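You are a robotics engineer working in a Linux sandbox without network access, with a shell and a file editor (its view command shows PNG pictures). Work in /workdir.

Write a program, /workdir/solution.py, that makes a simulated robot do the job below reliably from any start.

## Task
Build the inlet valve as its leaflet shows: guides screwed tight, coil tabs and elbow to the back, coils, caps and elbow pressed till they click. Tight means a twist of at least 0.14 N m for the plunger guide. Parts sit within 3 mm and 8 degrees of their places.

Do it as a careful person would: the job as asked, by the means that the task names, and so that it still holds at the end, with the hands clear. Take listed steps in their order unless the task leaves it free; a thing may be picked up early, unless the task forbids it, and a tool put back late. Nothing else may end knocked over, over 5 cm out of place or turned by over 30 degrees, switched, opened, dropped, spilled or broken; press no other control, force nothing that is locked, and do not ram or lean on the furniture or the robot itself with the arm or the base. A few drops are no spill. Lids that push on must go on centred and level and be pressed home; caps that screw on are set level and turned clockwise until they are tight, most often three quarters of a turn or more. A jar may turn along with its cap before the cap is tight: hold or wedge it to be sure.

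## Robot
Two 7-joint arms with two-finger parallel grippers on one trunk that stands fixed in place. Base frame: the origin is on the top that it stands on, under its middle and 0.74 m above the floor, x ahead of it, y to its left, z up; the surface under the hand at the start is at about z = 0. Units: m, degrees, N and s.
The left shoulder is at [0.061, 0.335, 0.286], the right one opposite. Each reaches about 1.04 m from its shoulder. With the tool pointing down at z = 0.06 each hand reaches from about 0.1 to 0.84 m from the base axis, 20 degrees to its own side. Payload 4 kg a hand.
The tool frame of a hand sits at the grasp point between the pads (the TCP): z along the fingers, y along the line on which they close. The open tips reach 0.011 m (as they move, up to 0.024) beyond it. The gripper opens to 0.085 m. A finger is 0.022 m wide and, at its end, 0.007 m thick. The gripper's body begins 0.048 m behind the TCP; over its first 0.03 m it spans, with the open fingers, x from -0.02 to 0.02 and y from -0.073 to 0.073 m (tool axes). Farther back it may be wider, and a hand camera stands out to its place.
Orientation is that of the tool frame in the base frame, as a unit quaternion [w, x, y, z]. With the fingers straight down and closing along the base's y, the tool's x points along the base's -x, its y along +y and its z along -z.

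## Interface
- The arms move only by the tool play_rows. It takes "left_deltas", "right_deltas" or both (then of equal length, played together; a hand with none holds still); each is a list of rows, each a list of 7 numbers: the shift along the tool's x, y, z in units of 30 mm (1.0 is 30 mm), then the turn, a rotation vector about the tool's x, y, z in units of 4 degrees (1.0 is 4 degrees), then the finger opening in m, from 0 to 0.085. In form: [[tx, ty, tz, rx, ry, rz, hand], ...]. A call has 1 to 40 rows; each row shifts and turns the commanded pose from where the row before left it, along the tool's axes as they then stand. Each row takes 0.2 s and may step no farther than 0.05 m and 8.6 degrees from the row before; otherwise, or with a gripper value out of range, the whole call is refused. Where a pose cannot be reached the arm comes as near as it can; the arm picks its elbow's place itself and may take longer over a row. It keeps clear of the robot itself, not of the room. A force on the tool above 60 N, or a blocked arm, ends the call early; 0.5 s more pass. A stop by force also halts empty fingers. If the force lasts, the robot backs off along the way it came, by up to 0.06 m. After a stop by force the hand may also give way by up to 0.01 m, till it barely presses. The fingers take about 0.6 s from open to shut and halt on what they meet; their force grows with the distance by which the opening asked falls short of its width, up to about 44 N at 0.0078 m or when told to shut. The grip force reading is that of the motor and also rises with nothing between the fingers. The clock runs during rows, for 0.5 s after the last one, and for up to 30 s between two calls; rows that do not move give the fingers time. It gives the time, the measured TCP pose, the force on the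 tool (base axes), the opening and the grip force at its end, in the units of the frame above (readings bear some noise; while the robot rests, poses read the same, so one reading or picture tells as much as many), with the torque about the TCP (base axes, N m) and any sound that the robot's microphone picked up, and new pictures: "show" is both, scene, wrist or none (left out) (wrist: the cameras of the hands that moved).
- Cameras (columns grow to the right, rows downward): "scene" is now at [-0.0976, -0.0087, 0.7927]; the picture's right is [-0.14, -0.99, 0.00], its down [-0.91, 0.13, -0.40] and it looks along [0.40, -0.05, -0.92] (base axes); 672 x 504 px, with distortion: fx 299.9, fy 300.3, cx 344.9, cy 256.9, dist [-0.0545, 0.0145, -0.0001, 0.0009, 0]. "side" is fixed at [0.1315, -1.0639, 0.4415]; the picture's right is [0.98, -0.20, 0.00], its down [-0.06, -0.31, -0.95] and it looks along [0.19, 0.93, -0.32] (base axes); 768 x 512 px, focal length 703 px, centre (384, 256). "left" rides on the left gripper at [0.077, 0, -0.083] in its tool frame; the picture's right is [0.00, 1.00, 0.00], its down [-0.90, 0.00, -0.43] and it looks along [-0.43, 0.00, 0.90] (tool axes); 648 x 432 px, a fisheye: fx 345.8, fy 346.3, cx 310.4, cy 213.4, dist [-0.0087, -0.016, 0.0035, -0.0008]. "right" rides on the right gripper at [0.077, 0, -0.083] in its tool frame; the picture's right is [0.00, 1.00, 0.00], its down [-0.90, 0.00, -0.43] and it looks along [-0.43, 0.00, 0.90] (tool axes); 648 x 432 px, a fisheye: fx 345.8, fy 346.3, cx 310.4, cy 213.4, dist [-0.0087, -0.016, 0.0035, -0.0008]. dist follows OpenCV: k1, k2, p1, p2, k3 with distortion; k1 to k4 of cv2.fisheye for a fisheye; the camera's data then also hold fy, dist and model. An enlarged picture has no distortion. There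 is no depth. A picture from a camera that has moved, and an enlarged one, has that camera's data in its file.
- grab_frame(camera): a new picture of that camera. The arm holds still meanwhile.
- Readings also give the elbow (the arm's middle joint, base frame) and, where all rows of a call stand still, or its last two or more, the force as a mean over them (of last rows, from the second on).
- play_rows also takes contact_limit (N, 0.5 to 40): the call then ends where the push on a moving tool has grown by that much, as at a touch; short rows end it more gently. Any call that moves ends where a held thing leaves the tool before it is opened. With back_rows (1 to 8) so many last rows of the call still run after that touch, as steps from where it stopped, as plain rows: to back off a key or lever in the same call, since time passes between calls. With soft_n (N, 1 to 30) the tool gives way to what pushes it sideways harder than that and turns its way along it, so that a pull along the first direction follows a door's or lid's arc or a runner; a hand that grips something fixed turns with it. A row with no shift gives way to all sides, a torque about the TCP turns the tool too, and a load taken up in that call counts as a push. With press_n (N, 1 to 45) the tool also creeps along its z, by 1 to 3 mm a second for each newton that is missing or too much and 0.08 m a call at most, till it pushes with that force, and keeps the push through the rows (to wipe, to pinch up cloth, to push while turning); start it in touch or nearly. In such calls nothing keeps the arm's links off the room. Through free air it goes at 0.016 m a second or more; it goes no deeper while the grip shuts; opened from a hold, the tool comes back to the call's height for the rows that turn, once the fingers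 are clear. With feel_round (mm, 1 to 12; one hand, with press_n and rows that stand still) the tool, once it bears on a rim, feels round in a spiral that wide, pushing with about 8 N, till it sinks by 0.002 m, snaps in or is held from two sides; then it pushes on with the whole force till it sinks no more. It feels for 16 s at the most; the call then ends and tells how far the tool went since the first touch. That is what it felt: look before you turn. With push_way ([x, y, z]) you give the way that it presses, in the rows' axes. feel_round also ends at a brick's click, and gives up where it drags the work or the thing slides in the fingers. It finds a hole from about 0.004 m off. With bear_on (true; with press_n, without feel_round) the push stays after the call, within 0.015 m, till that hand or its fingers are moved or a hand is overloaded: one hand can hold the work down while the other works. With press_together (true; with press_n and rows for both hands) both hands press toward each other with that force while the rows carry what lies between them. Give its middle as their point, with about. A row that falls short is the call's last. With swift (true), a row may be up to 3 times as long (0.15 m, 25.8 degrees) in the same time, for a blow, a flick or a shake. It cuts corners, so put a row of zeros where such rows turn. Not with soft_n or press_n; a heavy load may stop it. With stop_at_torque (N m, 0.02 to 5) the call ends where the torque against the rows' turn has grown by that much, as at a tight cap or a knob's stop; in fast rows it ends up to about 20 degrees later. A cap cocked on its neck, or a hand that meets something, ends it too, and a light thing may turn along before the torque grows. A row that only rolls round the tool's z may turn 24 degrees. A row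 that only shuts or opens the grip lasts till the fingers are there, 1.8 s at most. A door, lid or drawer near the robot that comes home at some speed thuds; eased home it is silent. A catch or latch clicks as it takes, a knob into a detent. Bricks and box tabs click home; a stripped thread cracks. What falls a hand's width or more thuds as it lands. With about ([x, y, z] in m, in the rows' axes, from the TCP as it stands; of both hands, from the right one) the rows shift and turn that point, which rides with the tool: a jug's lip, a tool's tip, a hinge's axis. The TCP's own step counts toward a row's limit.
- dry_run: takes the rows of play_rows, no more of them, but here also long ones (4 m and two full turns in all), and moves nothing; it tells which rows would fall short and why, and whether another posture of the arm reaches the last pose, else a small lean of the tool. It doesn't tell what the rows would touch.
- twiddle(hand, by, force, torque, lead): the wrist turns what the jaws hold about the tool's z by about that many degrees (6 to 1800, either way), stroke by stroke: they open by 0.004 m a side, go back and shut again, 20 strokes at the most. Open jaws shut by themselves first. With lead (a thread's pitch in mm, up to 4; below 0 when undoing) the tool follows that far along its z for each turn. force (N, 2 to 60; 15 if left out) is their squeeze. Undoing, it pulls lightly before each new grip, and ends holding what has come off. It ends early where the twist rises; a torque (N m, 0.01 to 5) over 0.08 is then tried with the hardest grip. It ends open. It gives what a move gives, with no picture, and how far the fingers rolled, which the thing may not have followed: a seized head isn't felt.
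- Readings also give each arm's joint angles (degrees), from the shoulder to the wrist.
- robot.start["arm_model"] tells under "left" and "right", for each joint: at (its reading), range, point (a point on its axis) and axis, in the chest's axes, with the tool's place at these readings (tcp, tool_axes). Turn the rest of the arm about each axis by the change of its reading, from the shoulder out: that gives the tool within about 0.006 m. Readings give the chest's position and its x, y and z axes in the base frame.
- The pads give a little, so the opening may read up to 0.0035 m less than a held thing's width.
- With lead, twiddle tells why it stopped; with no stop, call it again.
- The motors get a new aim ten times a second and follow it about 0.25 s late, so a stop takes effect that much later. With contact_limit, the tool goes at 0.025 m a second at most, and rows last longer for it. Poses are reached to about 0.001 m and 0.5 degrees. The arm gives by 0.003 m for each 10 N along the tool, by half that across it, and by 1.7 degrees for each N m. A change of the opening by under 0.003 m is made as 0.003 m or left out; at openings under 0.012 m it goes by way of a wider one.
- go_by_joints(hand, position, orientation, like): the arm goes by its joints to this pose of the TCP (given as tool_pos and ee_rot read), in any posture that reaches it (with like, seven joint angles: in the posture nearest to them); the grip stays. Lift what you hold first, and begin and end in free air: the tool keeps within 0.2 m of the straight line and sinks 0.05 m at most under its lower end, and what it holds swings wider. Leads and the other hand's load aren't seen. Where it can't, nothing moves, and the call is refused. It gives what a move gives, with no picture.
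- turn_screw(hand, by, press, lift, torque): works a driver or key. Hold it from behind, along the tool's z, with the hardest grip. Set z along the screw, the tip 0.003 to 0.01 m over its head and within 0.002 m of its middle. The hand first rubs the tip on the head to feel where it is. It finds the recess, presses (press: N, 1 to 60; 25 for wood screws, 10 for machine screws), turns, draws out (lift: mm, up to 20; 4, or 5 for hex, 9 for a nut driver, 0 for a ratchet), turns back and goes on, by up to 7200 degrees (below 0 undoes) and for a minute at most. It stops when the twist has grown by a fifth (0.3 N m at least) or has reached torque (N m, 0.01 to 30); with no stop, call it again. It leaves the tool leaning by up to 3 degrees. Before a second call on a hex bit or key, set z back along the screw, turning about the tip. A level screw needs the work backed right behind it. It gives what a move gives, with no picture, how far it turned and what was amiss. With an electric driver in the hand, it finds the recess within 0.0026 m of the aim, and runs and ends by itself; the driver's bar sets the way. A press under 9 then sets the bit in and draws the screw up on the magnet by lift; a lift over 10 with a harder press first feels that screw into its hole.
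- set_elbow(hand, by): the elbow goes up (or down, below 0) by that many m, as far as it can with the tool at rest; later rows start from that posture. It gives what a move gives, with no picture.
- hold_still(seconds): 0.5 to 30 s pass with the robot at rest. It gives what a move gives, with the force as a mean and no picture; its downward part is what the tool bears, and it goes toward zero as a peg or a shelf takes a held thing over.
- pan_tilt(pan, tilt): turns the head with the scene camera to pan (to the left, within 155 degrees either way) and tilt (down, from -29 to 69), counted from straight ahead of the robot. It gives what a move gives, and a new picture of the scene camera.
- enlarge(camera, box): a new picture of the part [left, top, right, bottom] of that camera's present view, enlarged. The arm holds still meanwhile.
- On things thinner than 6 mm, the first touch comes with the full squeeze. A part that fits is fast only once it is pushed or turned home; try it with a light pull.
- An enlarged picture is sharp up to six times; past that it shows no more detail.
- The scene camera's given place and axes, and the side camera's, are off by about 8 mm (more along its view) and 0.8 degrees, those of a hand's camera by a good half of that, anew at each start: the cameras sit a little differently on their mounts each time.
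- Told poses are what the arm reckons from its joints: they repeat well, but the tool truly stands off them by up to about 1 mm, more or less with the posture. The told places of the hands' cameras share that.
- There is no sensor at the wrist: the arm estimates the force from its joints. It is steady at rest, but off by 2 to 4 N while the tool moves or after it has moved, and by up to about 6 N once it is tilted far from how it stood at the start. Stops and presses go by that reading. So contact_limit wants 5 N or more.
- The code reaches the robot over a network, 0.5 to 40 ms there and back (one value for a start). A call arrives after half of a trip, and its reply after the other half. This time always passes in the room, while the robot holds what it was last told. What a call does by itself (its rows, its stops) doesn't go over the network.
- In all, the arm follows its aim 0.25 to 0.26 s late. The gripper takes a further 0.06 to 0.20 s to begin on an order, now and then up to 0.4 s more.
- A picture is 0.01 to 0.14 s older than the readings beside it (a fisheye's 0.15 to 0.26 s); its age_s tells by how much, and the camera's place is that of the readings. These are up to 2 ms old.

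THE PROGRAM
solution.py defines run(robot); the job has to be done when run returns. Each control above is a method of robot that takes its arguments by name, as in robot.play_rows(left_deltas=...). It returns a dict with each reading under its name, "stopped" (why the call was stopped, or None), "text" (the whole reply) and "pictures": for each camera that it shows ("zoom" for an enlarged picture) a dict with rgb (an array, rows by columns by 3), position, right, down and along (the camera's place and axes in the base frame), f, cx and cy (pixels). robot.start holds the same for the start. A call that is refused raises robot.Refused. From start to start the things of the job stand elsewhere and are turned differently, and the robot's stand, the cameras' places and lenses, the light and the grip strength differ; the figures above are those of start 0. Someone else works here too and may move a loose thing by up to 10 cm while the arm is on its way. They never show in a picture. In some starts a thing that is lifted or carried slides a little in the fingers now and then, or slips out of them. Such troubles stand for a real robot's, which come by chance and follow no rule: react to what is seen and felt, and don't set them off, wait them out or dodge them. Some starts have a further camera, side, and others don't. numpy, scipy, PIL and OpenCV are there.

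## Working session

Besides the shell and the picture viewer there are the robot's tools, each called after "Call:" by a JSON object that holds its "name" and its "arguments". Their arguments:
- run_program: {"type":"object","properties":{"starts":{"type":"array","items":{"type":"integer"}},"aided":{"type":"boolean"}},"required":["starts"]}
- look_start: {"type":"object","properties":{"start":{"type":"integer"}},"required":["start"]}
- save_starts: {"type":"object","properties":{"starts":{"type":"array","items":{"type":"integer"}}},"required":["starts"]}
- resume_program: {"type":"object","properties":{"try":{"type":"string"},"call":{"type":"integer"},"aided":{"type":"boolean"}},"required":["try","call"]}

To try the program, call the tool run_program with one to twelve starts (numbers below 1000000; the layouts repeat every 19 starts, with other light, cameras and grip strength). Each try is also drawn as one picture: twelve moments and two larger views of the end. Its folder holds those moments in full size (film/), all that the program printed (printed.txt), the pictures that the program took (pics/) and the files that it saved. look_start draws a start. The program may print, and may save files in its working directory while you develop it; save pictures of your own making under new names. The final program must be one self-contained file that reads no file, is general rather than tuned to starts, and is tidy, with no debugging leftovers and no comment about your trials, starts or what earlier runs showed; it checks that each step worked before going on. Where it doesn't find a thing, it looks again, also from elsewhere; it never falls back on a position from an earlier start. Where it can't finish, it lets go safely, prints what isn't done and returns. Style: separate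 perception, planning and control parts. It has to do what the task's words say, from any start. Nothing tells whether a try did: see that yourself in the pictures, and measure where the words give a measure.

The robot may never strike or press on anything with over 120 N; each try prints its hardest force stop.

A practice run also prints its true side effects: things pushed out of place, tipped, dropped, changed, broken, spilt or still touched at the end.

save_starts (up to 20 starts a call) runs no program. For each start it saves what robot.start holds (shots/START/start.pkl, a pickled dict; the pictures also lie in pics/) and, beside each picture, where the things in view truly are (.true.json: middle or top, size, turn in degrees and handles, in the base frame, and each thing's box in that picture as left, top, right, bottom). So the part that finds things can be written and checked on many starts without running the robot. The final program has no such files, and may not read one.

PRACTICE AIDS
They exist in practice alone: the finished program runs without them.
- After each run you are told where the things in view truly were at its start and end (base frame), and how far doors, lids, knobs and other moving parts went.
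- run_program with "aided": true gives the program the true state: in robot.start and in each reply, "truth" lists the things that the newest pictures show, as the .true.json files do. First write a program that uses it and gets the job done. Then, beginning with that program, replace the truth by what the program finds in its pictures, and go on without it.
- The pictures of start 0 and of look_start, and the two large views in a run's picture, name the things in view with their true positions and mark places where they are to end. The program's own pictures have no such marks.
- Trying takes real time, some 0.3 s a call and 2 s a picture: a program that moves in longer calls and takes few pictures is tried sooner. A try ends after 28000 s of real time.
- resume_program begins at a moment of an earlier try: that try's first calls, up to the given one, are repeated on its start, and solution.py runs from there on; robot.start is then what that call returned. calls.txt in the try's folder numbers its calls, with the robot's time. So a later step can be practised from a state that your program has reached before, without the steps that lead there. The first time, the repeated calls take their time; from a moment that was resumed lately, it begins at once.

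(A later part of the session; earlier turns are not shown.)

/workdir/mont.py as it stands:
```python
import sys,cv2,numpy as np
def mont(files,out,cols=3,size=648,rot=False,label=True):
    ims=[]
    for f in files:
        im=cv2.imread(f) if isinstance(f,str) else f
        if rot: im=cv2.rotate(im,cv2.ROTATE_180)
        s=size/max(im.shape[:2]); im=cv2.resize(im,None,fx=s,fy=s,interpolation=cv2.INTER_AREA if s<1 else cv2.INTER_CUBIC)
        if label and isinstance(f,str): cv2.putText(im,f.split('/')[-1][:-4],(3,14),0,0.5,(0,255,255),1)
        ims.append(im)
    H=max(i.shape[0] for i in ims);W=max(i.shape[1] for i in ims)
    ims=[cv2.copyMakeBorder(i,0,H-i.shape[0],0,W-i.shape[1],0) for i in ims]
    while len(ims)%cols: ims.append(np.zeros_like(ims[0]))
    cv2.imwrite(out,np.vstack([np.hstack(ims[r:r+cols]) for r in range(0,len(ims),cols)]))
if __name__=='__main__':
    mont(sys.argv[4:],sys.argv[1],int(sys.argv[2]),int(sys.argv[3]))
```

View /workdir/pics/a.png

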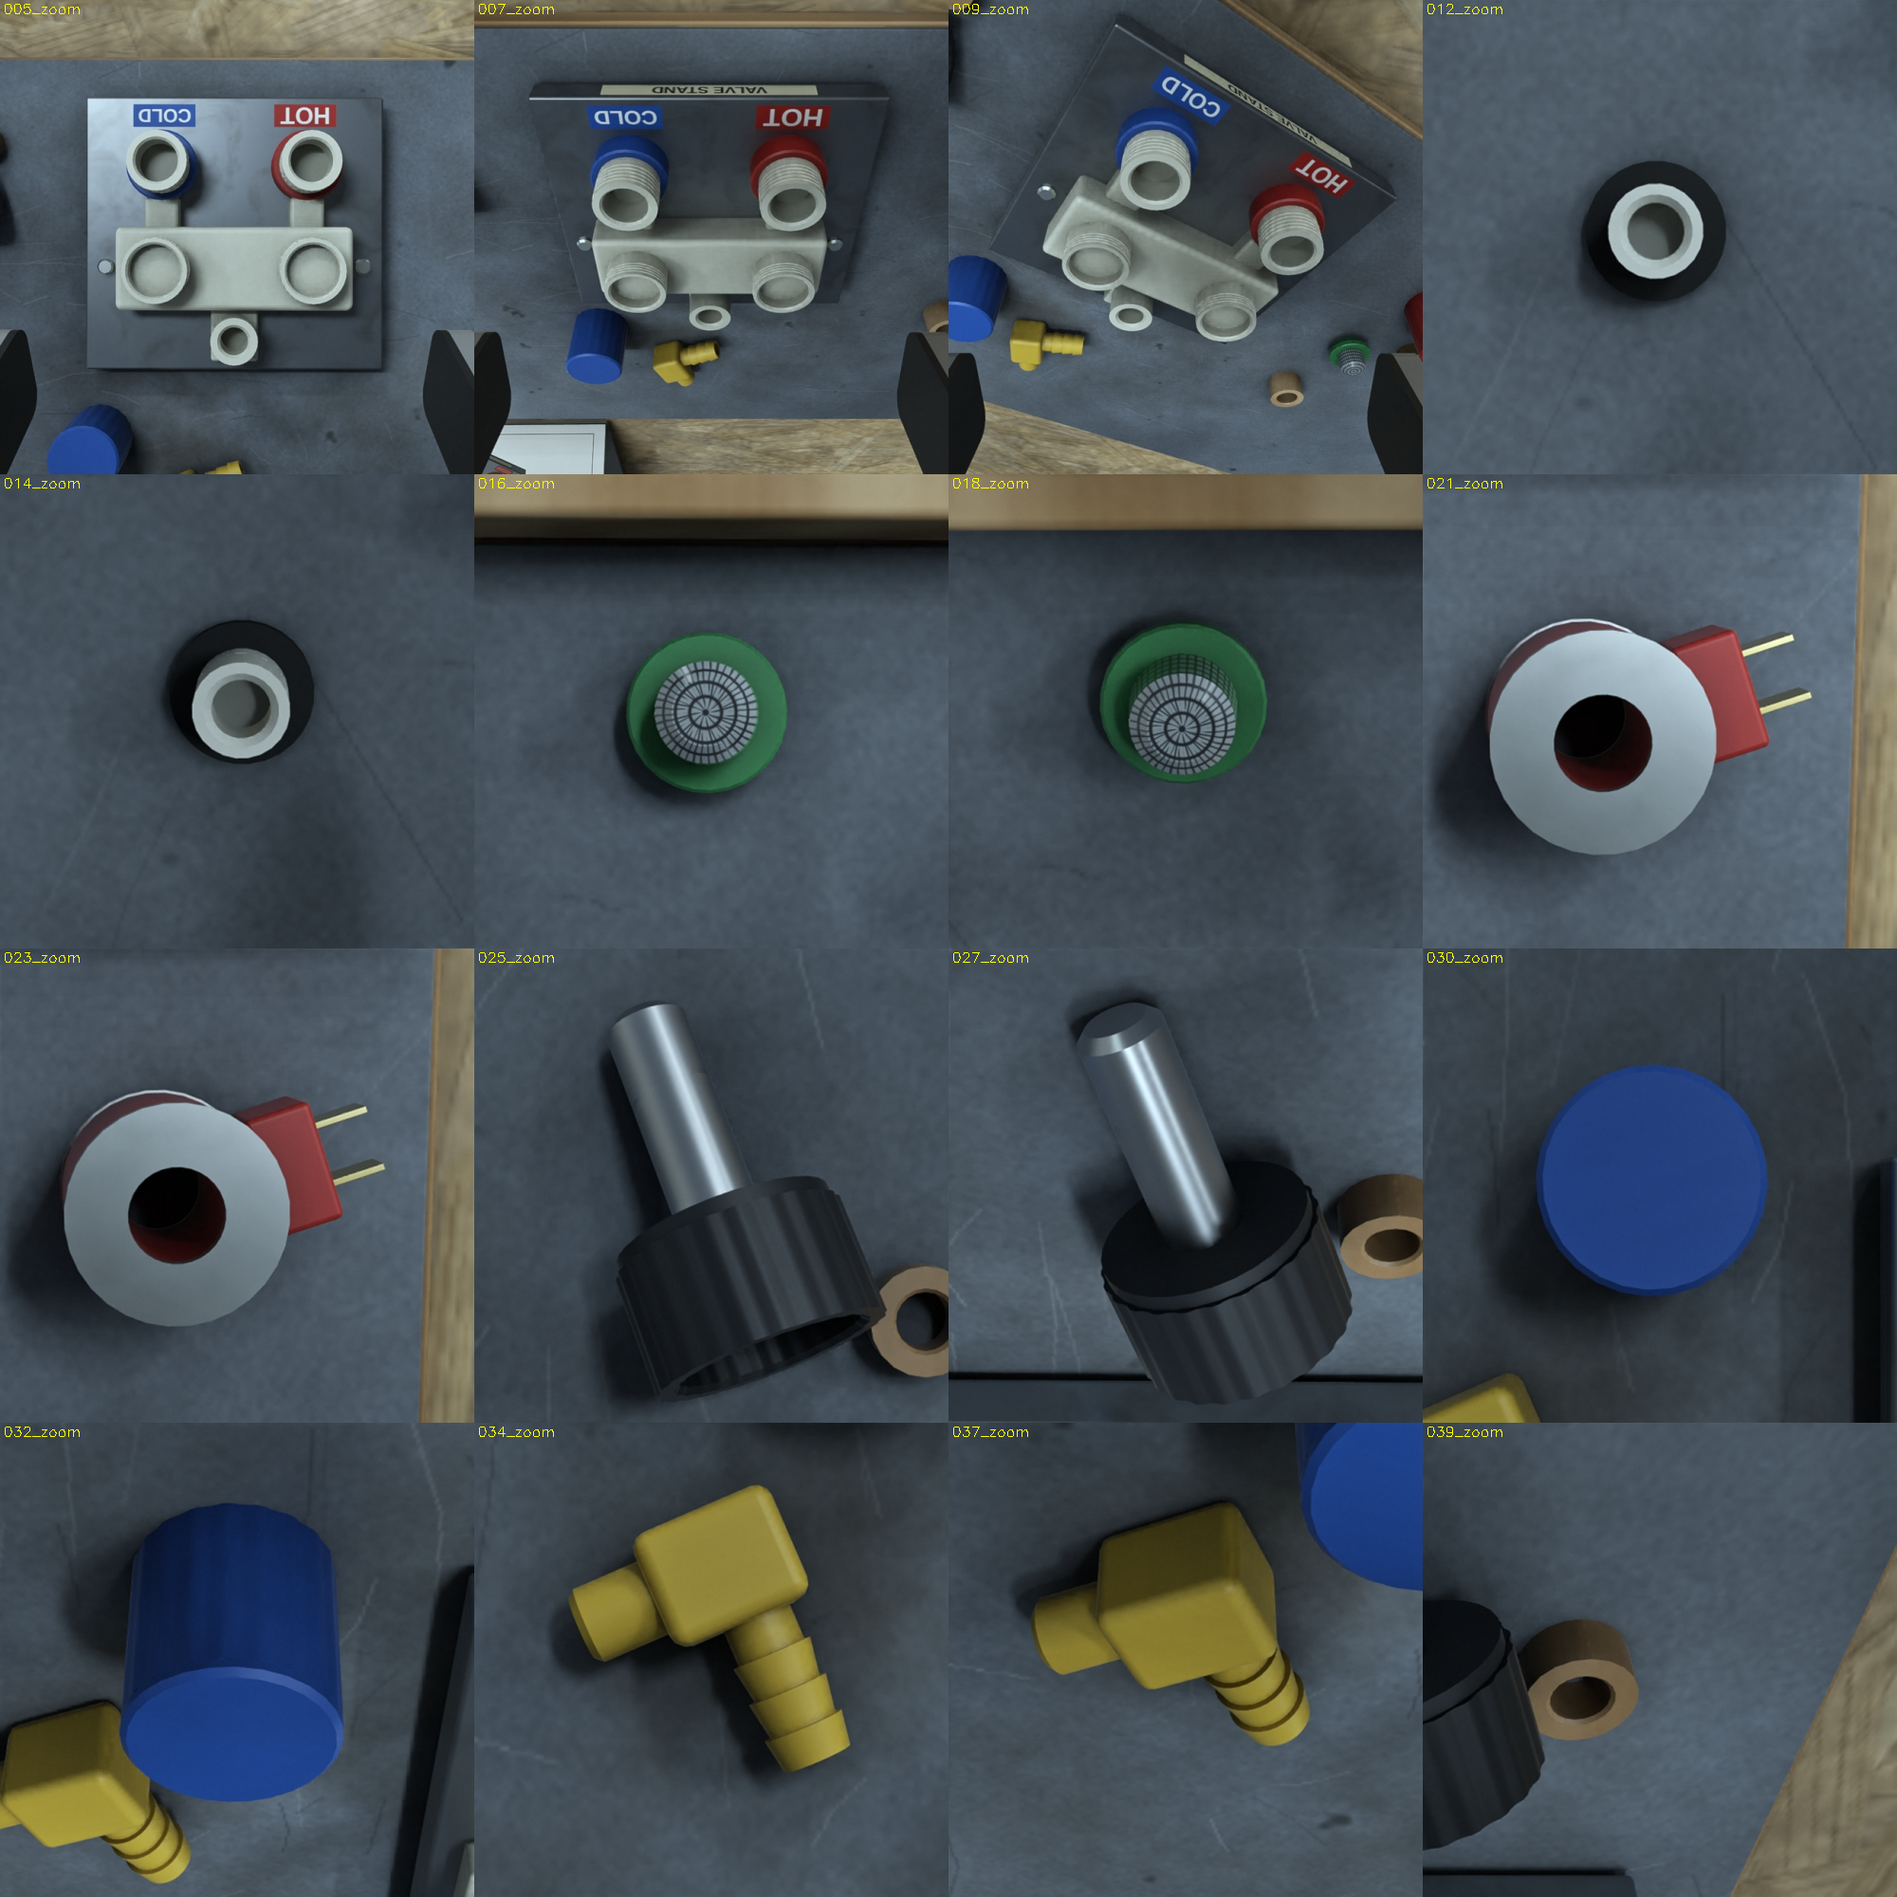

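View /workdir/runs/004_start0/film.png

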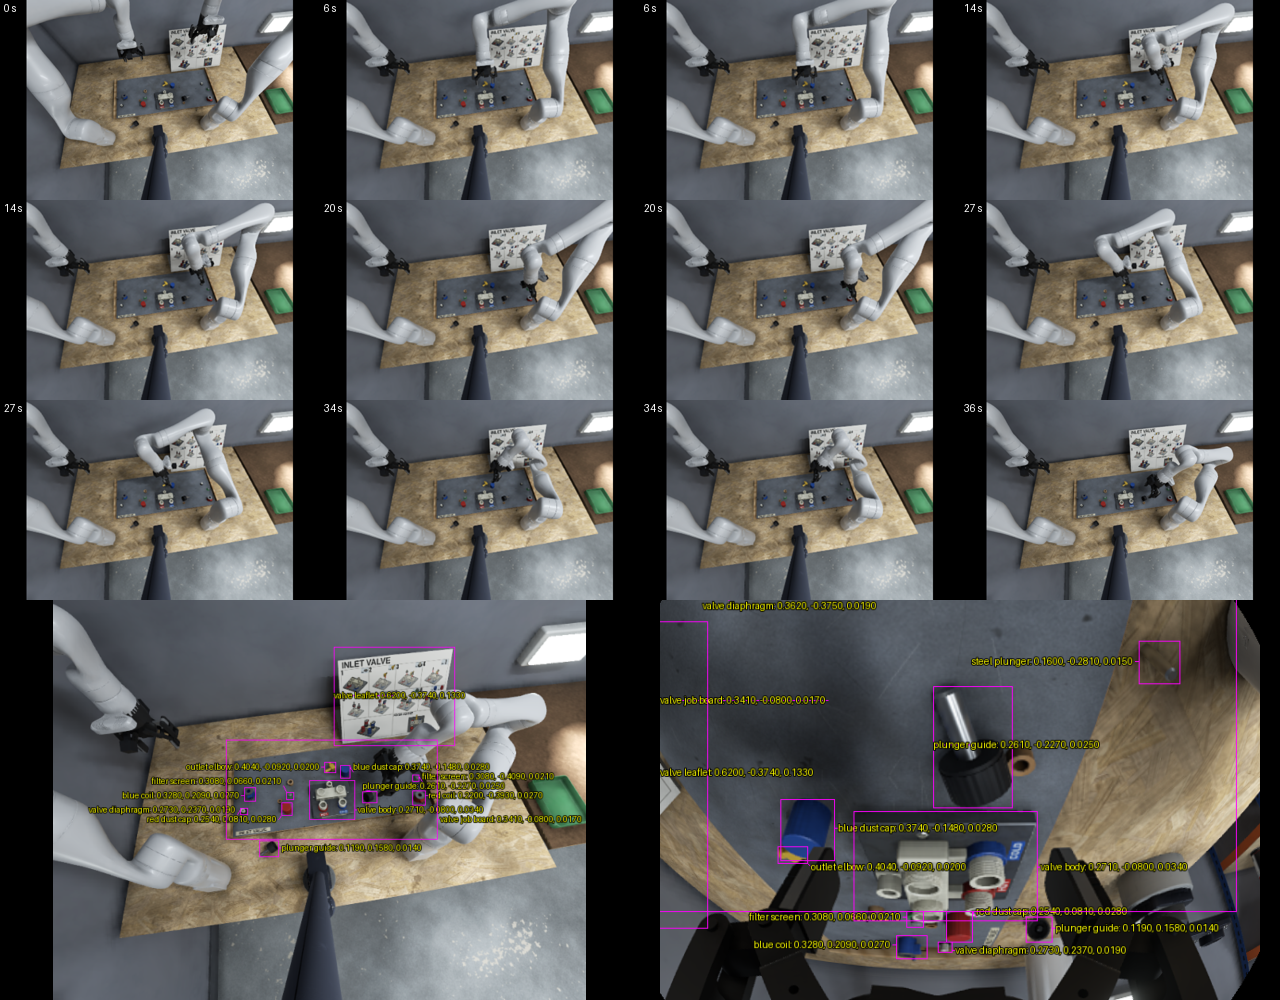

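```bash
mkdir -p /workdir/src /workdir/exp; cd /workdir; cat > exp/base.py <<'E'
import numpy as np, cv2, pickle, time
from scipy.spatial.transform import Rotation as Rot
np.set_printoptions(precision=4,suppress=True,linewidth=160)
DOWN=np.diag([-1.,1,-1])
def rz(a): return Rot.from_euler('z',a,degrees=True).as_matrix()
def ry(a): return Rot.from_euler('y',a,degrees=True).as_matrix()
def rx(a): return Rot.from_euler('x',a,degrees=True).as_matrix()
def pose(r, hand):
    q = r[hand+'_ee_rot']
    return np.array(r[hand+'_tool_pos']), Rot.from_quat([q[1],q[2],q[3],q[0]]).as_matrix()
def quat(R):
    q=Rot.from_matrix(R).as_quat(); return [float(q[3]),float(q[0]),float(q[1]),float(q[2])]
def rows_to(p,R,p1,R1,w,step=0.045,ang=8):
    rv = Rot.from_matrix(R.T@R1).as_rotvec()
    n = max(1,int(np.ceil(max(np.linalg.norm(p1-p)/step, np.degrees(np.linalg.norm(rv))/ang))))
    out=[]
    for i in range(n):
        Ri = R@Rot.from_rotvec(rv*i/n).as_matrix()
        out.append(list(Ri.T@(p1-p)/n/0.03)+list(np.degrees(rv)/n/4)+[w])
    return [[float(x) for x in r] for r in out]
def proj(cam,P):
    d=np.asarray(P,float)-cam['position']; v=np.stack([d@cam['right'],d@cam['down'],d@cam['along']],-1)
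    if cam.get('model')=='fisheye':
        h=np.hypot(v[...,0],v[...,1]); th=np.arctan2(h,v[...,2]); k=cam['dist']
        thd=th*(1+k[0]*th**2+k[1]*th**4+k[2]*th**6+k[3]*th**8); s=thd/np.maximum(h,1e-9)
        return np.stack([cam['f']*v[...,0]*s+cam['cx'],cam['fy']*v[...,1]*s+cam['cy']],-1)
    x,y=v[...,0]/v[...,2],v[...,1]/v[...,2]; k=cam.get('dist',[0]*5); r2=x*x+y*y; s=1+k[0]*r2+k[1]*r2*r2
    return np.stack([cam['f']*x*s+cam['cx'],cam.get('fy',cam['f'])*y*s+cam['cy']],-1)
class Kin:
    def __init__(s,m,chest):
        s.at=np.radians(m['at']); s.lim=np.radians(m['range']); s.pt=np.array(m['point'])+chest
        s.ax=np.array(m['axis']); s.ax/=np.linalg.norm(s.ax,axis=1)[:,None]
        s.tcp=np.array(m['tcp'])+chest; s.R=np.array(m['tool_axes']).T
    def fk(s,q):
        n=len(q); R=np.tile(np.eye(3),(n,1,1)); t=np.zeros((n,3)); P=[];A=[]
        for j in range(7):
            P.append(R@s.pt[j]+t); A.append(R@s.ax[j])
            Rj=Rot.from_rotvec(np.outer(q[:,j]-s.at[j],s.ax[j])).as_matrix()
            R=R@Rj; t=P[-1]-R@s.pt[j]
        return R@s.tcp+t,R@s.R,np.stack(P,1),np.stack(A,1)
    def ik(s,p,R,q,it=60):
        q=q.copy(); lo=s.lim[:,0]+0.08; hi=s.lim[:,1]-0.08
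        for i in range(it):
            t,Rt,P,A=s.fk(q)
            e=np.concatenate([p-t,0.3*Rot.from_matrix(R@Rt.transpose(0,2,1)).as_rotvec()],1)
            J=np.concatenate([np.cross(A,t[:,None]-P),0.3*A],2).transpose(0,2,1)
            dq=(J.transpose(0,2,1)@np.linalg.solve(J@J.transpose(0,2,1)+1e-4*np.eye(6),e[...,None]))[...,0]
            dq*=np.minimum(1,0.4/np.abs(dq).max(1,keepdims=True).clip(1e-9))
            q=np.clip(q+dq,lo,hi)
        return q,np.linalg.norm(e,axis=1)
class Bot:
    def __init__(s,robot):
        s.robot=robot; s.r=robot.start; s.w={'left':0.085,'right':0.085}
        s.kin={h:Kin(robot.start['arm_model'][h],np.array([0,0,0.2858])) for h in s.w}
        s.cam={h:robot.start['pictures'][h] for h in s.w}
        s.log=[]
    def go(s,hand,p1,R1=None,w=None,show=None,still=1,step=0.045,**k):
        p,R=pose(s.r,hand)
        if w is not None: s.w[hand]=w
        w=s.w[hand]
        kw={hand+'_deltas':rows_to(p,R,np.array(p1,float),R if R1 is None else R1,w,step)+[[0,0,0,0,0,0,w]]*still}
        if show: kw['show']=show
        s.r=s.robot.play_rows(**kw,**k)
        if s.r['stopped']: print('STOP',s.r['stopped'])
        return s.r
    def grip(s,hand,w,**k):
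        s.w[hand]=w; s.r=s.robot.play_rows(**{hand+'_deltas':[[0,0,0,0,0,0,w]]*3},**k); return s.r
    def jump(s,hand,p,R):
        K=s.kin[hand]; q0=np.radians(s.r[hand+'_joint angles'])
        rng=np.random.default_rng(0)
        seeds=np.vstack([q0,rng.uniform([-1.5,0,-1.2,0.5,-1,0,-3],[1.5,1.2,1.2,2.3,1,1.8,3],(60,7))])
        q,e=K.ik(np.array(p,float),R,seeds)
        P=K.fk(q)[2]
        c=1e3*(e>1e-3)+0.15*np.abs(q-q0).sum(1)-6*P[:,3,2]+0.5*np.abs(q[:,2])+(np.abs(q[:,6])>2.7)*1+2*(q[:,1]<0)
        for i in np.argsort(c)[:4]:
            if c[i]>500: break
            try:
                s.r=s.robot.go_by_joints(hand=hand,position=[float(x) for x in p],orientation=quat(R),like=[float(x) for x in np.degrees(q[i])])
                s.like=np.degrees(q[i]); return True
            except s.robot.Refused as ex: print('refused',hand,np.round(p,3),np.degrees(q[i]).round(),ex)
        print('NOJUMP',hand,p); return False
    def fish(s,hand):
        p,R=pose(s.r,hand); c=dict(s.cam[hand]); c['position']=p+R@[0.077,0,-0.083]
        c['right']=R@[0,1,0]; c['down']=R@[-0.9025,0,-0.4307]; c['along']=R@[-0.4307,0,0.9025]; return c
    def zoom(s,cam,box,tag=None):
        z=s.robot.enlarge(camera=cam,box=[int(round(b)) for b in box]); pic=z['pictures']['zoom']
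        s.log.append(dict(cam=cam,tag=tag,pic=pic,box=box,read={k:v for k,v in s.r.items() if k not in('pictures','text')},truth=z.get('truth')))
        return pic
    def zoom_at(s,hand,c,half,tag=None):
        u=proj(s.fish(hand),c); u=np.clip(u,half,[648-half,432-half])
        return s.zoom(hand,[u[0]-half,u[1]-half,u[0]+half,u[1]+half],tag)
    def view_pose(s,c,yaw,pitch,dist):
        R1=rz(yaw)@ry(pitch)@DOWN
        return np.array(c)-R1@(np.array([0.077,0,-0.083])+np.array([-0.4307,0,0.9025])*dist),R1
    def save(s,name='log.pkl'): pickle.dump(s.log,open(name,'wb'))
E
cat > exp/e3.py <<'E'
def run(robot):
    b=Bot(robot)
    print(robot.dry_run(right_deltas=[[0,0,2,0,0,0,0.085],[8,0,0,0,0,0,0.085],[6,0,0,0,0,0,0.085]]))
    t=time.time()
    b.jump('right',[0.33,-0.2,0.25],rz(150)@DOWN); print(b.like,b.r['text'],time.time()-t)
    b.jump('right',[0.33,-0.2,0.25],rz(180)@DOWN); print(b.like,b.r['right_joint angles'],b.r['t'],pose(b.r,'right'))
    # left looks at the right gripper from the side
    b.jump('left',[0.33,0.16,0.30],rx(-65)@rz(90)@DOWN@rz(0)); print(b.like,b.r['left_joint angles'],b.r['t'],pose(b.r,'left'))
    robot.grab_frame(camera='left'); robot.grab_frame(camera='scene')
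    for yaw in (180,270):
        b.jump('right',[0.33,-0.2,0.25],rz(yaw)@DOWN)
        b.zoom_at('left',[0.33,-0.2,0.36],170,'side')
        b.zoom('side',[330,60,730,330],'side')
    for w in (0.085,0.06,0.045,0.036,0.025,0.014,0.008,0.0):
        t=time.time()
        b.grip('right',w); print(w,b.r['right_width'],b.r['right_grasp_force'],b.r['t'],time.time()-t)
        b.zoom_at('left',[0.33,-0.2,0.27],70,('w',w))
        b.zoom('right',[200,212,420,432],('own',w))
        print(time.time()-t)
    b.save()
E
cat exp/base.py exp/e3.py > solution.py
```

```text
(no output)
```

Call:
{"name": "run_program", "arguments": {"starts": [0], "aided": true}}

```text
start 0: the program ran to its end; ended at 35 s after 36 calls; force stops 0; side effects: none; picture: runs/005_start0/film.png
truly, at the start (base frame, m): valve diaphragm middle [0.273, 0.237, 0.019], turned -95.0 degrees; steel plunger middle [0.16, -0.281, 0.015], turned 48.0 degrees; filter screen middle [0.308, 0.066, 0.021], turned -56.0 degrees; valve diaphragm middle [0.362, -0.375, 0.019], turned 84.0 degrees; steel plunger middle [0.329, 0.266, 0.026], turned -127.0 degrees; filter screen middle [0.308, -0.409, 0.021], turned -177.0 degrees; plunger guide middle [0.119, 0.158, 0.014], turned 165.0 degrees; red coil middle [0.22, -0.393, 0.027], turned 109.0 degrees; red dust cap middle [0.254, 0.081, 0.028], turned 127.0 degrees; plunger guide middle [0.261, -0.227, 0.025], turned -69.0 degrees; blue coil middle [0.328, 0.209, 0.027], turned 95.0 degrees; blue dust cap middle [0.374, -0.148, 0.028], turned -80.0 degrees; outlet elbow middle [0.404, -0.092, 0.02], turned 104.0 degrees; valve leaflet middle [0.62, -0.374, 0.133], turned -89.0 degrees; valve job board middle [0.341, -0.08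, 0.017], turned -90.0 degrees; valve body middle [0.271, -0.08, 0.034], turned -90.0 degrees
truly, at the end (base frame, m): valve diaphragm middle [0.273, 0.237, 0.019], turned -95.0 degrees; steel plunger middle [0.16, -0.281, 0.015], turned 48.0 degrees; filter screen middle [0.308, 0.066, 0.021], turned -56.0 degrees; valve diaphragm middle [0.362, -0.375, 0.019], turned 84.0 degrees; filter screen middle [0.308, -0.409, 0.021], turned -177.0 degrees; plunger guide middle [0.119, 0.158, 0.014], turned 165.0 degrees; red coil middle [0.22, -0.393, 0.027], turned 109.0 degrees; red dust cap middle [0.254, 0.081, 0.028], turned 127.0 degrees; plunger guide middle [0.261, -0.227, 0.025], turned -69.0 degrees; blue coil middle [0.328, 0.209, 0.027], turned 95.0 degrees; blue dust cap middle [0.374, -0.148, 0.028], turned -80.0 degrees; outlet elbow middle [0.404, -0.092, 0.02], turned 104.0 degrees; valve body middle [0.271, -0.08, 0.034], turned -90.0 degrees; valve job board middle [0.341, -0.08, 0.017], turned -90.0 degrees; valve leaflet middle [0.62, -0.374, 0.133], turned -89.0 degrees
 -0.148, 0.028], 'size': [0.033, 0.033, 0.033], 'yaw': -80.0, 'tilt': 0, 'foot_top_z': [0.011, 0.044]}, {'name': 'outlet elbow', 'centre': [0.404, -0.092, 0.02], 'size': [0.018, 0.041, 0.034], 'yaw': 104.0, 'tilt': 90, 'foot_top_z': [0.011, 0.029]}, {'name': 'valve leaflet', 'centre': [0.62, -0.374, 0.133], 'size': [0.42, 0.193, 0.265], 'yaw': -89.0, 'tilt': 0, 'foot_top_z': [0.0, 0.265]}, {'name': 'valve job board', 'centre': [0.341, -0.08, 0.017], 'size': [0.74, 0.32, 0.033], 'yaw': -90.0, 'tilt': 0, 'foot_top_z': [0.0, 0.033]}, {'name': 'valve body', 'centre': [0.271, -0.08, 0.034], 'size': [0.144, 0.132, 0.046], 'yaw': -90.0, 'tilt': 0, 'foot_top_z': [0.011, 0.057]}], 'pictures':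 {}}
[ 22.9869   2.9961  -2.5816 114.7898   0.1529  62.2124 -55.6393] t: 10.7
left_tool_pos: [0.4513, 0.0873, 0.259]
left_ee_rot: [0.001, 0.0, 1.0, 0.0]
left_ft_force: [-0.1, -0.1, 0.1]
left_wrist_torque: [0.01, -0.01, 0.0]
left_width: 0.0853
left_grasp_force: 0.0
left_joint angles: [13.5, 25.6, -27.5, 85.9, 12.2, 71.5, 137.5]
left_elbow: [0.2352, 0.294, 0.6671]
right_tool_pos: [0.3304, -0.2002, 0.2504]
right_ee_rot: [0.0, 0.966, -0.258, 0.001]
right_ft_force: [0.2, -0.2, -1.1]
right_wrist_torque: [-0.05, 0.1, -0.15]
right_width: 0.0853
right_grasp_force: 0.0
right_joint angles: [18.0, 3.2, -7.9, 114.6, 0.6, 62.2, -56.1]
right_elbow: [0.0829, -0.3281, 0.706]
chest position: [-0.0001, 0.0001, 0.2858]
chest axes: [[1.0, 0.0, 0.0], [0.0, 1.0, 0.0], [0.0, 0.0, 1.0]]
head pan, tilt: [-7.9, 66.5] 4.7682366371154785
[ 24.4229   2.9506  -1.0715 114.8326   0.0628  62.2125 -25.5253] [16.8, 3.3, -9.3, 114.6, 0.8, 62.2, -26.4] 13.0 (array([ 0.3303, -0.2002,  0.25  ]), array([[ 1.   , -0.   ,  0.002],
       [ 0.   , -1.   , -0.004],
       [ 0.002,  0.004, -1.   ]]))
[-23.4797  15.862   -1.2091 129.936  -57.875   80.7904 148.0777] [-25.6, 15.9, -3.8, 129.8, -57.7, 80.0, 147.7] 17.2 (array([0.3305, 0.1602, 0.3002]), array([[-0.002 , -1.    ,  0.0004],
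       [-0.4237,  0.0004, -0.9058],
       [ 0.9058, -0.002 , -0.4237]]))
0.085 0.0853 0.1 24.9 0.5154867172241211
1.5965759754180908
0.06 0.0603 0.0 26.4 0.6714844703674316
1.7050163745880127
0.045 0.0452 0.1 27.8 0.5801799297332764
1.6756162643432617
0.036 0.0364 0.2 29.2 0.5785129070281982
1.7644622325897217
0.025 0.0252 0.1 30.6 0.5936386585235596
1.7520103454589844
0.014 0.0143 0.1 32.0 0.5788233280181885
1.6680302619934082
0.008 0.0088 0.0 33.4 0.5663306713104248
1.6444439888000488
0.0 0.0 35.7 34.9 0.7685050964355469
2.0364022254943848
```

```bash
cd /workdir; head -c 900 runs/005_start0/printed.txt; echo; ls runs/005_start0 runs/005_start0/pics | tr '\n' ' '; cd runs/005_start0/pics; python3 ../../../mont.py ../../../pics/a.png 4 480 $(ls *_zoom.png | sed -n '1,4p;5,6p;11,12p;15,16p;19,20p')
```

```text
{'stopped': None, 'text': "right hand would fall short: row 3 (row 3: the arm would meet the robot's body; short by 0.11 m and 0.0 degrees; no clear posture reaches the last pose from here)", 'right hand would fall short': "row 3 (row 3: the arm would meet the robot's body; short by 0.11 m and 0.0 degrees; no clear posture reaches the last pose from here)", 'truth': [{'name': 'valve diaphragm', 'centre': [0.273, 0.237, 0.019], 'size': [0.022, 0.022, 0.015], 'yaw': -95.0, 'tilt': 0, 'foot_top_z': [0.011, 0.026]}, {'name': 'steel plunger', 'centre': [0.16, -0.281, 0.015], 'size': [0.008, 0.008, 0.03], 'yaw': 48.0, 'tilt': 0, 'foot_top_z': [0.0, 0.03]}, {'name': 'filter screen', 'centre': [0.308, 0.066, 0.021], 'size': [0.025, 0.025, 0.02], 'yaw': -56.0, 'tilt': 0, 'foot_top_z': [0.011, 0.031]}, {'name': 'valve diaphragm', 'centre': [0.362, -0.375, 0.019], 'size': [0.022, 0.022, 0.015], 'ya
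runs/005_start0: calls.txt film film.png log.pkl pics printed.txt solution.py  runs/005_start0/pics: 000_left.json 000_left.png 000_right.json 000_right.png 000_scene.json 000_scene.png 000_side.json 000_side.png 007_left.json 007_left.png 008_scene.json 008_scene.png 010_zoom.json 010_zoom.png 011_zoom.json 011_zoom.png 014_zoom.json 014_zoom.png 015_zoom.json 015_zoom.png 017_zoom.json 017_zoom.png 018_zoom.json 018_zoom.png 020_zoom.json 020_zoom.png 021_zoom.json 021_zoom.png 023_zoom.json 023_zoom.png 024_zoom.json 024_zoom.png 027_zoom.json 027_zoom.png 028_zoom.json 028_zoom.png 030_zoom.json 030_zoom.png 031_zoom.json 031_zoom.png 033_zoom.json 033_zoom.png 034_zoom.json 034_zoom.png 036_zoom.json 036_zoom.png 037_zoom.json 037_zoom.png 040_zoom.json 040_zoom.png 041_zoom.json 041_zoom.png 
```

View /workdir/pics/a.png

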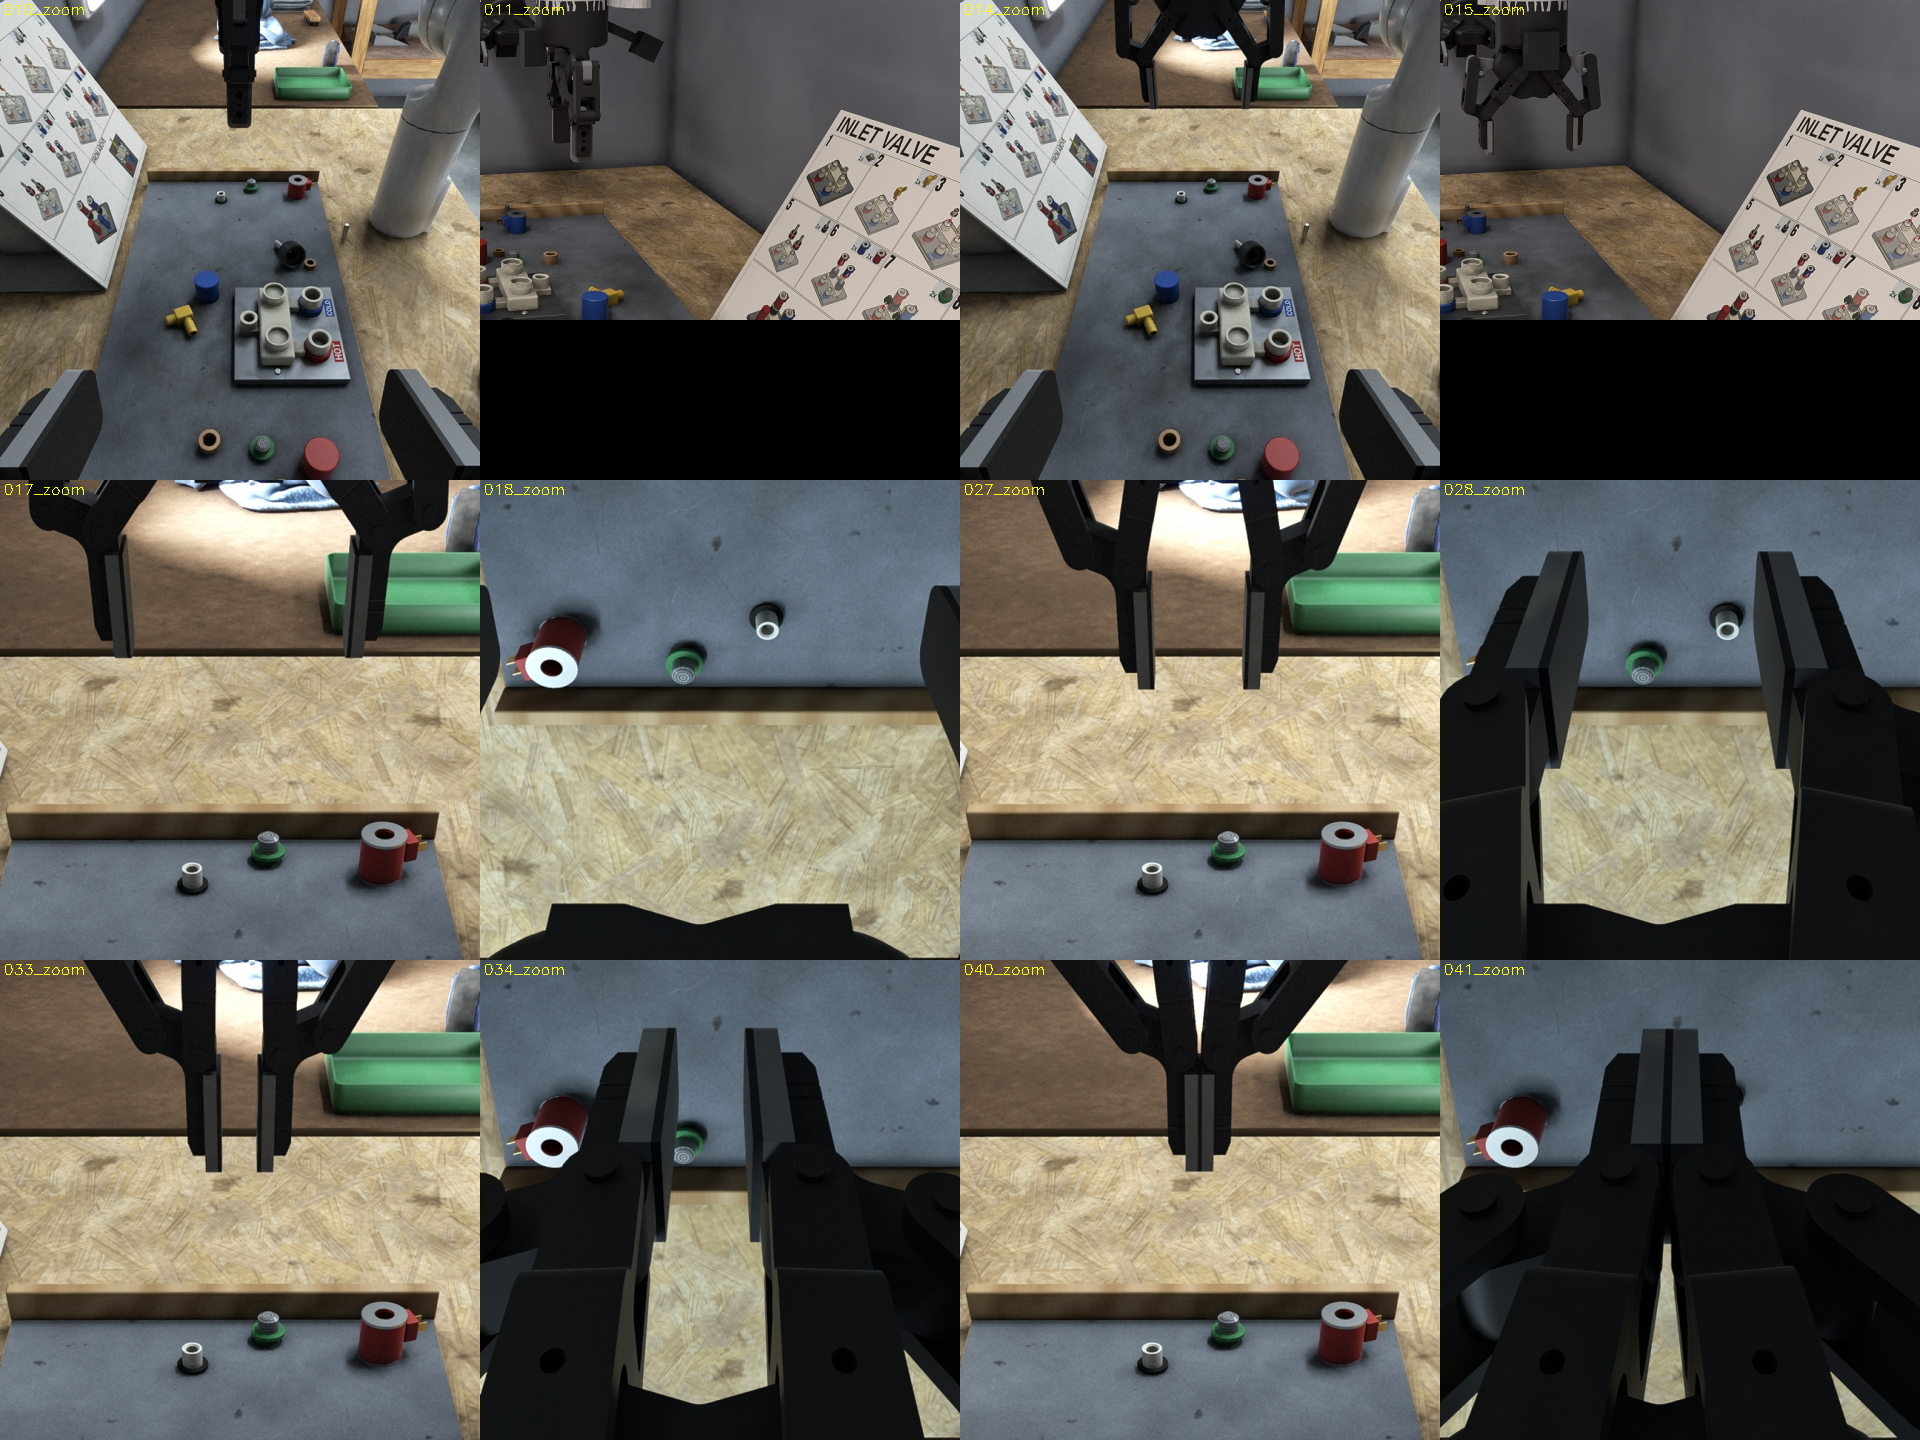

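```bash
cd /workdir; cat > exp/e4.py <<'E'
def run(robot):
    b=Bot(robot)
    T=robot.start['truth']; get=lambda n:[t for t in T if t['name']==n]
    b.jump('right',[0.33,-0.2,0.2],rz(180)@DOWN)
    # left camera level, looking along -y
    p,R=b.view_pose([0.33,-0.2,0.33],-90,-64.5,0.42)
    b.jump('left',p,R); print(b.like,pose(b.r,'left'))
    for yaw,w in ((180,0.085),(270,0.085),(90,0.036)):
        b.jump('right',[0.33,-0.2,0.2],rz(yaw)@DOWN); b.grip('right',w)
        b.zoom_at('left',[0.33,-0.2,0.36],150,('hand',yaw,w))
        b.zoom_at('left',[0.33,-0.2,0.25],75,('hand',yaw,w))
    b.jump('right',[0.33,-0.2,0.2],rz(270)@DOWN)
    for w in (0.07,0.055,0.045,0.036,0.025,0.014,0.0):
        b.grip('right',w); b.zoom_at('left',[0.33,-0.2,0.22],54,('w',w))
    b.grip('right',0.085)
    b.jump('left',[0.4,0.4,0.26],rz(180)@DOWN)
    c=np.array(get('valve body')[0]['centre'])+[0,0,0.01]
    for yaw,pitch,d in ((180,25,0.2),(90,25,0.2),(-90,25,0.2),(30,25,0.2),(180,-10,0.2),(90,-10,0.2),(-90,0,0.2),(135,-25,0.2),(90,-35,0.22),(30,-25,0.2)):
        p,R=b.view_pose(c,yaw,pitch,d)
        if b.jump('right',p,R):
            b.zoom_at('right',c,140,('valve',yaw,pitch)); print(yaw,pitch,b.r['right_joint angles'])
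    b.save()
E
cat exp/base.py exp/e4.py > solution.py
```

```text
(no output)
```

Call:
{"name": "run_program", "arguments": {"starts": [3], "aided": true}}

```text
start 3: the program ran to its end; ended at 122 s after 49 calls; force stops 0; side effects: none; picture: runs/006_start3/film.png
truly, at the start (base frame, m): valve diaphragm middle [0.165, -0.065, 0.008], turned -124.0 degrees; steel plunger middle [0.264, -0.269, 0.026], turned -109.0 degrees; filter screen middle [0.387, 0.05, 0.021], turned -52.0 degrees; valve diaphragm middle [0.346, -0.249, 0.019], turned 145.0 degrees; steel plunger middle [0.394, 0.108, 0.026], turned 83.0 degrees; filter screen middle [0.403, -0.058, 0.021], turned -140.0 degrees; plunger guide middle [0.154, 0.23, 0.014], turned 50.0 degrees; red coil middle [0.282, -0.116, 0.027], turned 171.0 degrees; red dust cap middle [0.13, 0.117, 0.017], turned -56.0 degrees; plunger guide middle [0.114, -0.16, 0.014], turned -139.0 degrees; blue coil middle [0.293, 0.33, 0.027], turned -164.0 degrees; blue dust cap middle [0.352, -0.115, 0.028], turned -96.0 degrees; outlet elbow middle [0.367, 0.279, 0.02], turned -60.0 degrees; valve leaflet middle [0.611, -0.25, 0.133], turned -90.0 degrees; valve job board middle [0.341, 0.02, 0.017], turned -90.0 degrees; valve body middle [0.271, 0.02, 0.034], turned -90.0 degrees
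truly, at the end (base frame, m): valve diaphragm middle [0.165, -0.065, 0.008], turned -124.0 degrees; steel plunger middle [0.264, -0.269, 0.026], turned -109.0 degrees; filter screen middle [0.387, 0.05, 0.021], turned -52.0 degrees; valve diaphragm middle [0.346, -0.249, 0.019], turned 145.0 degrees; steel plunger middle [0.394, 0.108, 0.026], turned 83.0 degrees; filter screen middle [0.403, -0.058, 0.021], turned -140.0 degrees; plunger guide middle [0.154, 0.23, 0.014], turned 50.0 degrees; red coil middle [0.282, -0.116, 0.027], turned 171.0 degrees; red dust cap middle [0.13, 0.117, 0.017], turned -56.0 degrees; plunger guide middle [0.114, -0.16, 0.014], turned -139.0 degrees; blue coil middle [0.293, 0.33, 0.027], turned -164.0 degrees; blue dust cap middle [0.352, -0.115, 0.028], turned -96.0 degrees; outlet elbow middle [0.367, 0.279, 0.02], turned -60.0 degrees; valve body middle [0.271, 0.02, 0.034], turned -90.0 degrees; valve job board middle [0.341, 0.02, 0.017], turned -90.0 degrees; valve leaflet middle [0.611, -0.25, 0.133], turned -90.0 degrees
[-13.8517   5.585   -0.8971 125.8006 -62.4879  82.3206 -47.5713] (array([0.3303, 0.1115, 0.3636]), array([[-0.0004,  1.    ,  0.002 ],
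       [ 0.4329,  0.002 , -0.9014],
       [-0.9014,  0.0004, -0.4329]]))
180 25 [79.7, 23.6, -3.0, 120.5, 42.3, 40.4, -116.1]
90 25 [74.6, 44.2, 12.6, 79.5, 2.2, 79.7, -154.4]
-90 25 [45.9, 16.8, 5.6, 132.9, 121.8, -24.0, -78.1]
30 25 [52.4, 44.2, 3.2, 78.6, 169.3, -81.2, -15.9]
180 -10 [50.2, 30.8, 0.1, 99.8, 170.7, -56.1, 135.3]
90 -10 [51.9, 19.4, 0.0, 120.3, 168.7, -33.0, 47.2]
-90 0 [58.3, 26.2, -2.0, 106.4, 1.7, 47.5, 28.9]
135 -25 [33.6, 29.4, 0.8, 111.4, -33.4, 49.9, -53.6]
NOJUMP right [ 0.271  -0.0608  0.1285]
30 -25 [72.0, 17.1, -7.2, 135.9, -114.8, -22.7, -108.8]
```

```bash
cd /workdir; cat > exp/util.py <<'E'
import sys; sys.path.insert(0,'/workdir'); sys.path.insert(0,'/workdir/exp')
from base import *
from mont import mont
def rect(pic,o,a,b,ar,br,res,grid=0.01):
    """plane o + a*u + b*v, picture right = a, down = b"""
    u=np.arange(ar[0],ar[1],res); v=np.arange(br[0],br[1],res)
    P=o+u[None,:,None]*a+v[:,None,None]*b
    uv=proj(pic,P).astype(np.float32)-0.5
    im=cv2.remap(np.ascontiguousarray(pic['rgb'][...,::-1]),uv[...,0],uv[...,1],cv2.INTER_CUBIC)
    im=(255*(im/255.)**0.6).astype(np.uint8)
    ov=im.copy()
    for g in np.arange(np.ceil(ar[0]/grid),ar[1]/grid):
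        x=int((g*grid-ar[0])/res); cv2.line(ov,(x,0),(x,len(v)),(0,255,255),1); cv2.putText(im,'%d'%round(g*grid*1000),(x+1,12),0,0.35,(0,0,255),1)
    for g in np.arange(np.ceil(br[0]/grid),br[1]/grid):
        y=int((g*grid-br[0])/res); cv2.line(ov,(0,y),(len(u),y),(0,255,255),1); cv2.putText(im,'%d'%round(g*grid*1000),(1,y-1),0,0.35,(0,0,255),1)
    return cv2.addWeighted(im,0.7,ov,0.3,0)
E
python3 - <<'E'
import sys; sys.path.insert(0,'exp')
from util import *
L=pickle.load(open('runs/006_start3/log.pkl','rb'))
ims=[]
for i,ax in ((0,0),(2,1),(4,1)):
    p,R=pose(L[i]['read'],'right'); ims.append(rect(L[i]['pic'],p,R[:,ax],R[:,2],(-0.12,0.12),(-0.36,0.04),0.0005,0.02))
a=np.hstack(ims)
ims=[]
for i,ax in ((1,0),(3,1),(5,1)):
    p,R=pose(L[i]['read'],'right'); ims.append(rect(L[i]['pic'],p,R[:,ax],R[:,2],(-0.11,0.11),(-0.14,0.04),0.0005*0.22/0.24,0.01))
b=np.hstack(ims)[:,:a.shape[1]]
cv2.imwrite('pics/a.png',np.vstack([a,b]))
mont([l['pic']['rgb'][...,::-1].copy() for l in L if l['tag'][0]=='valve'],'pics/b.png',3,560)
E
```

```text
(no output)
```

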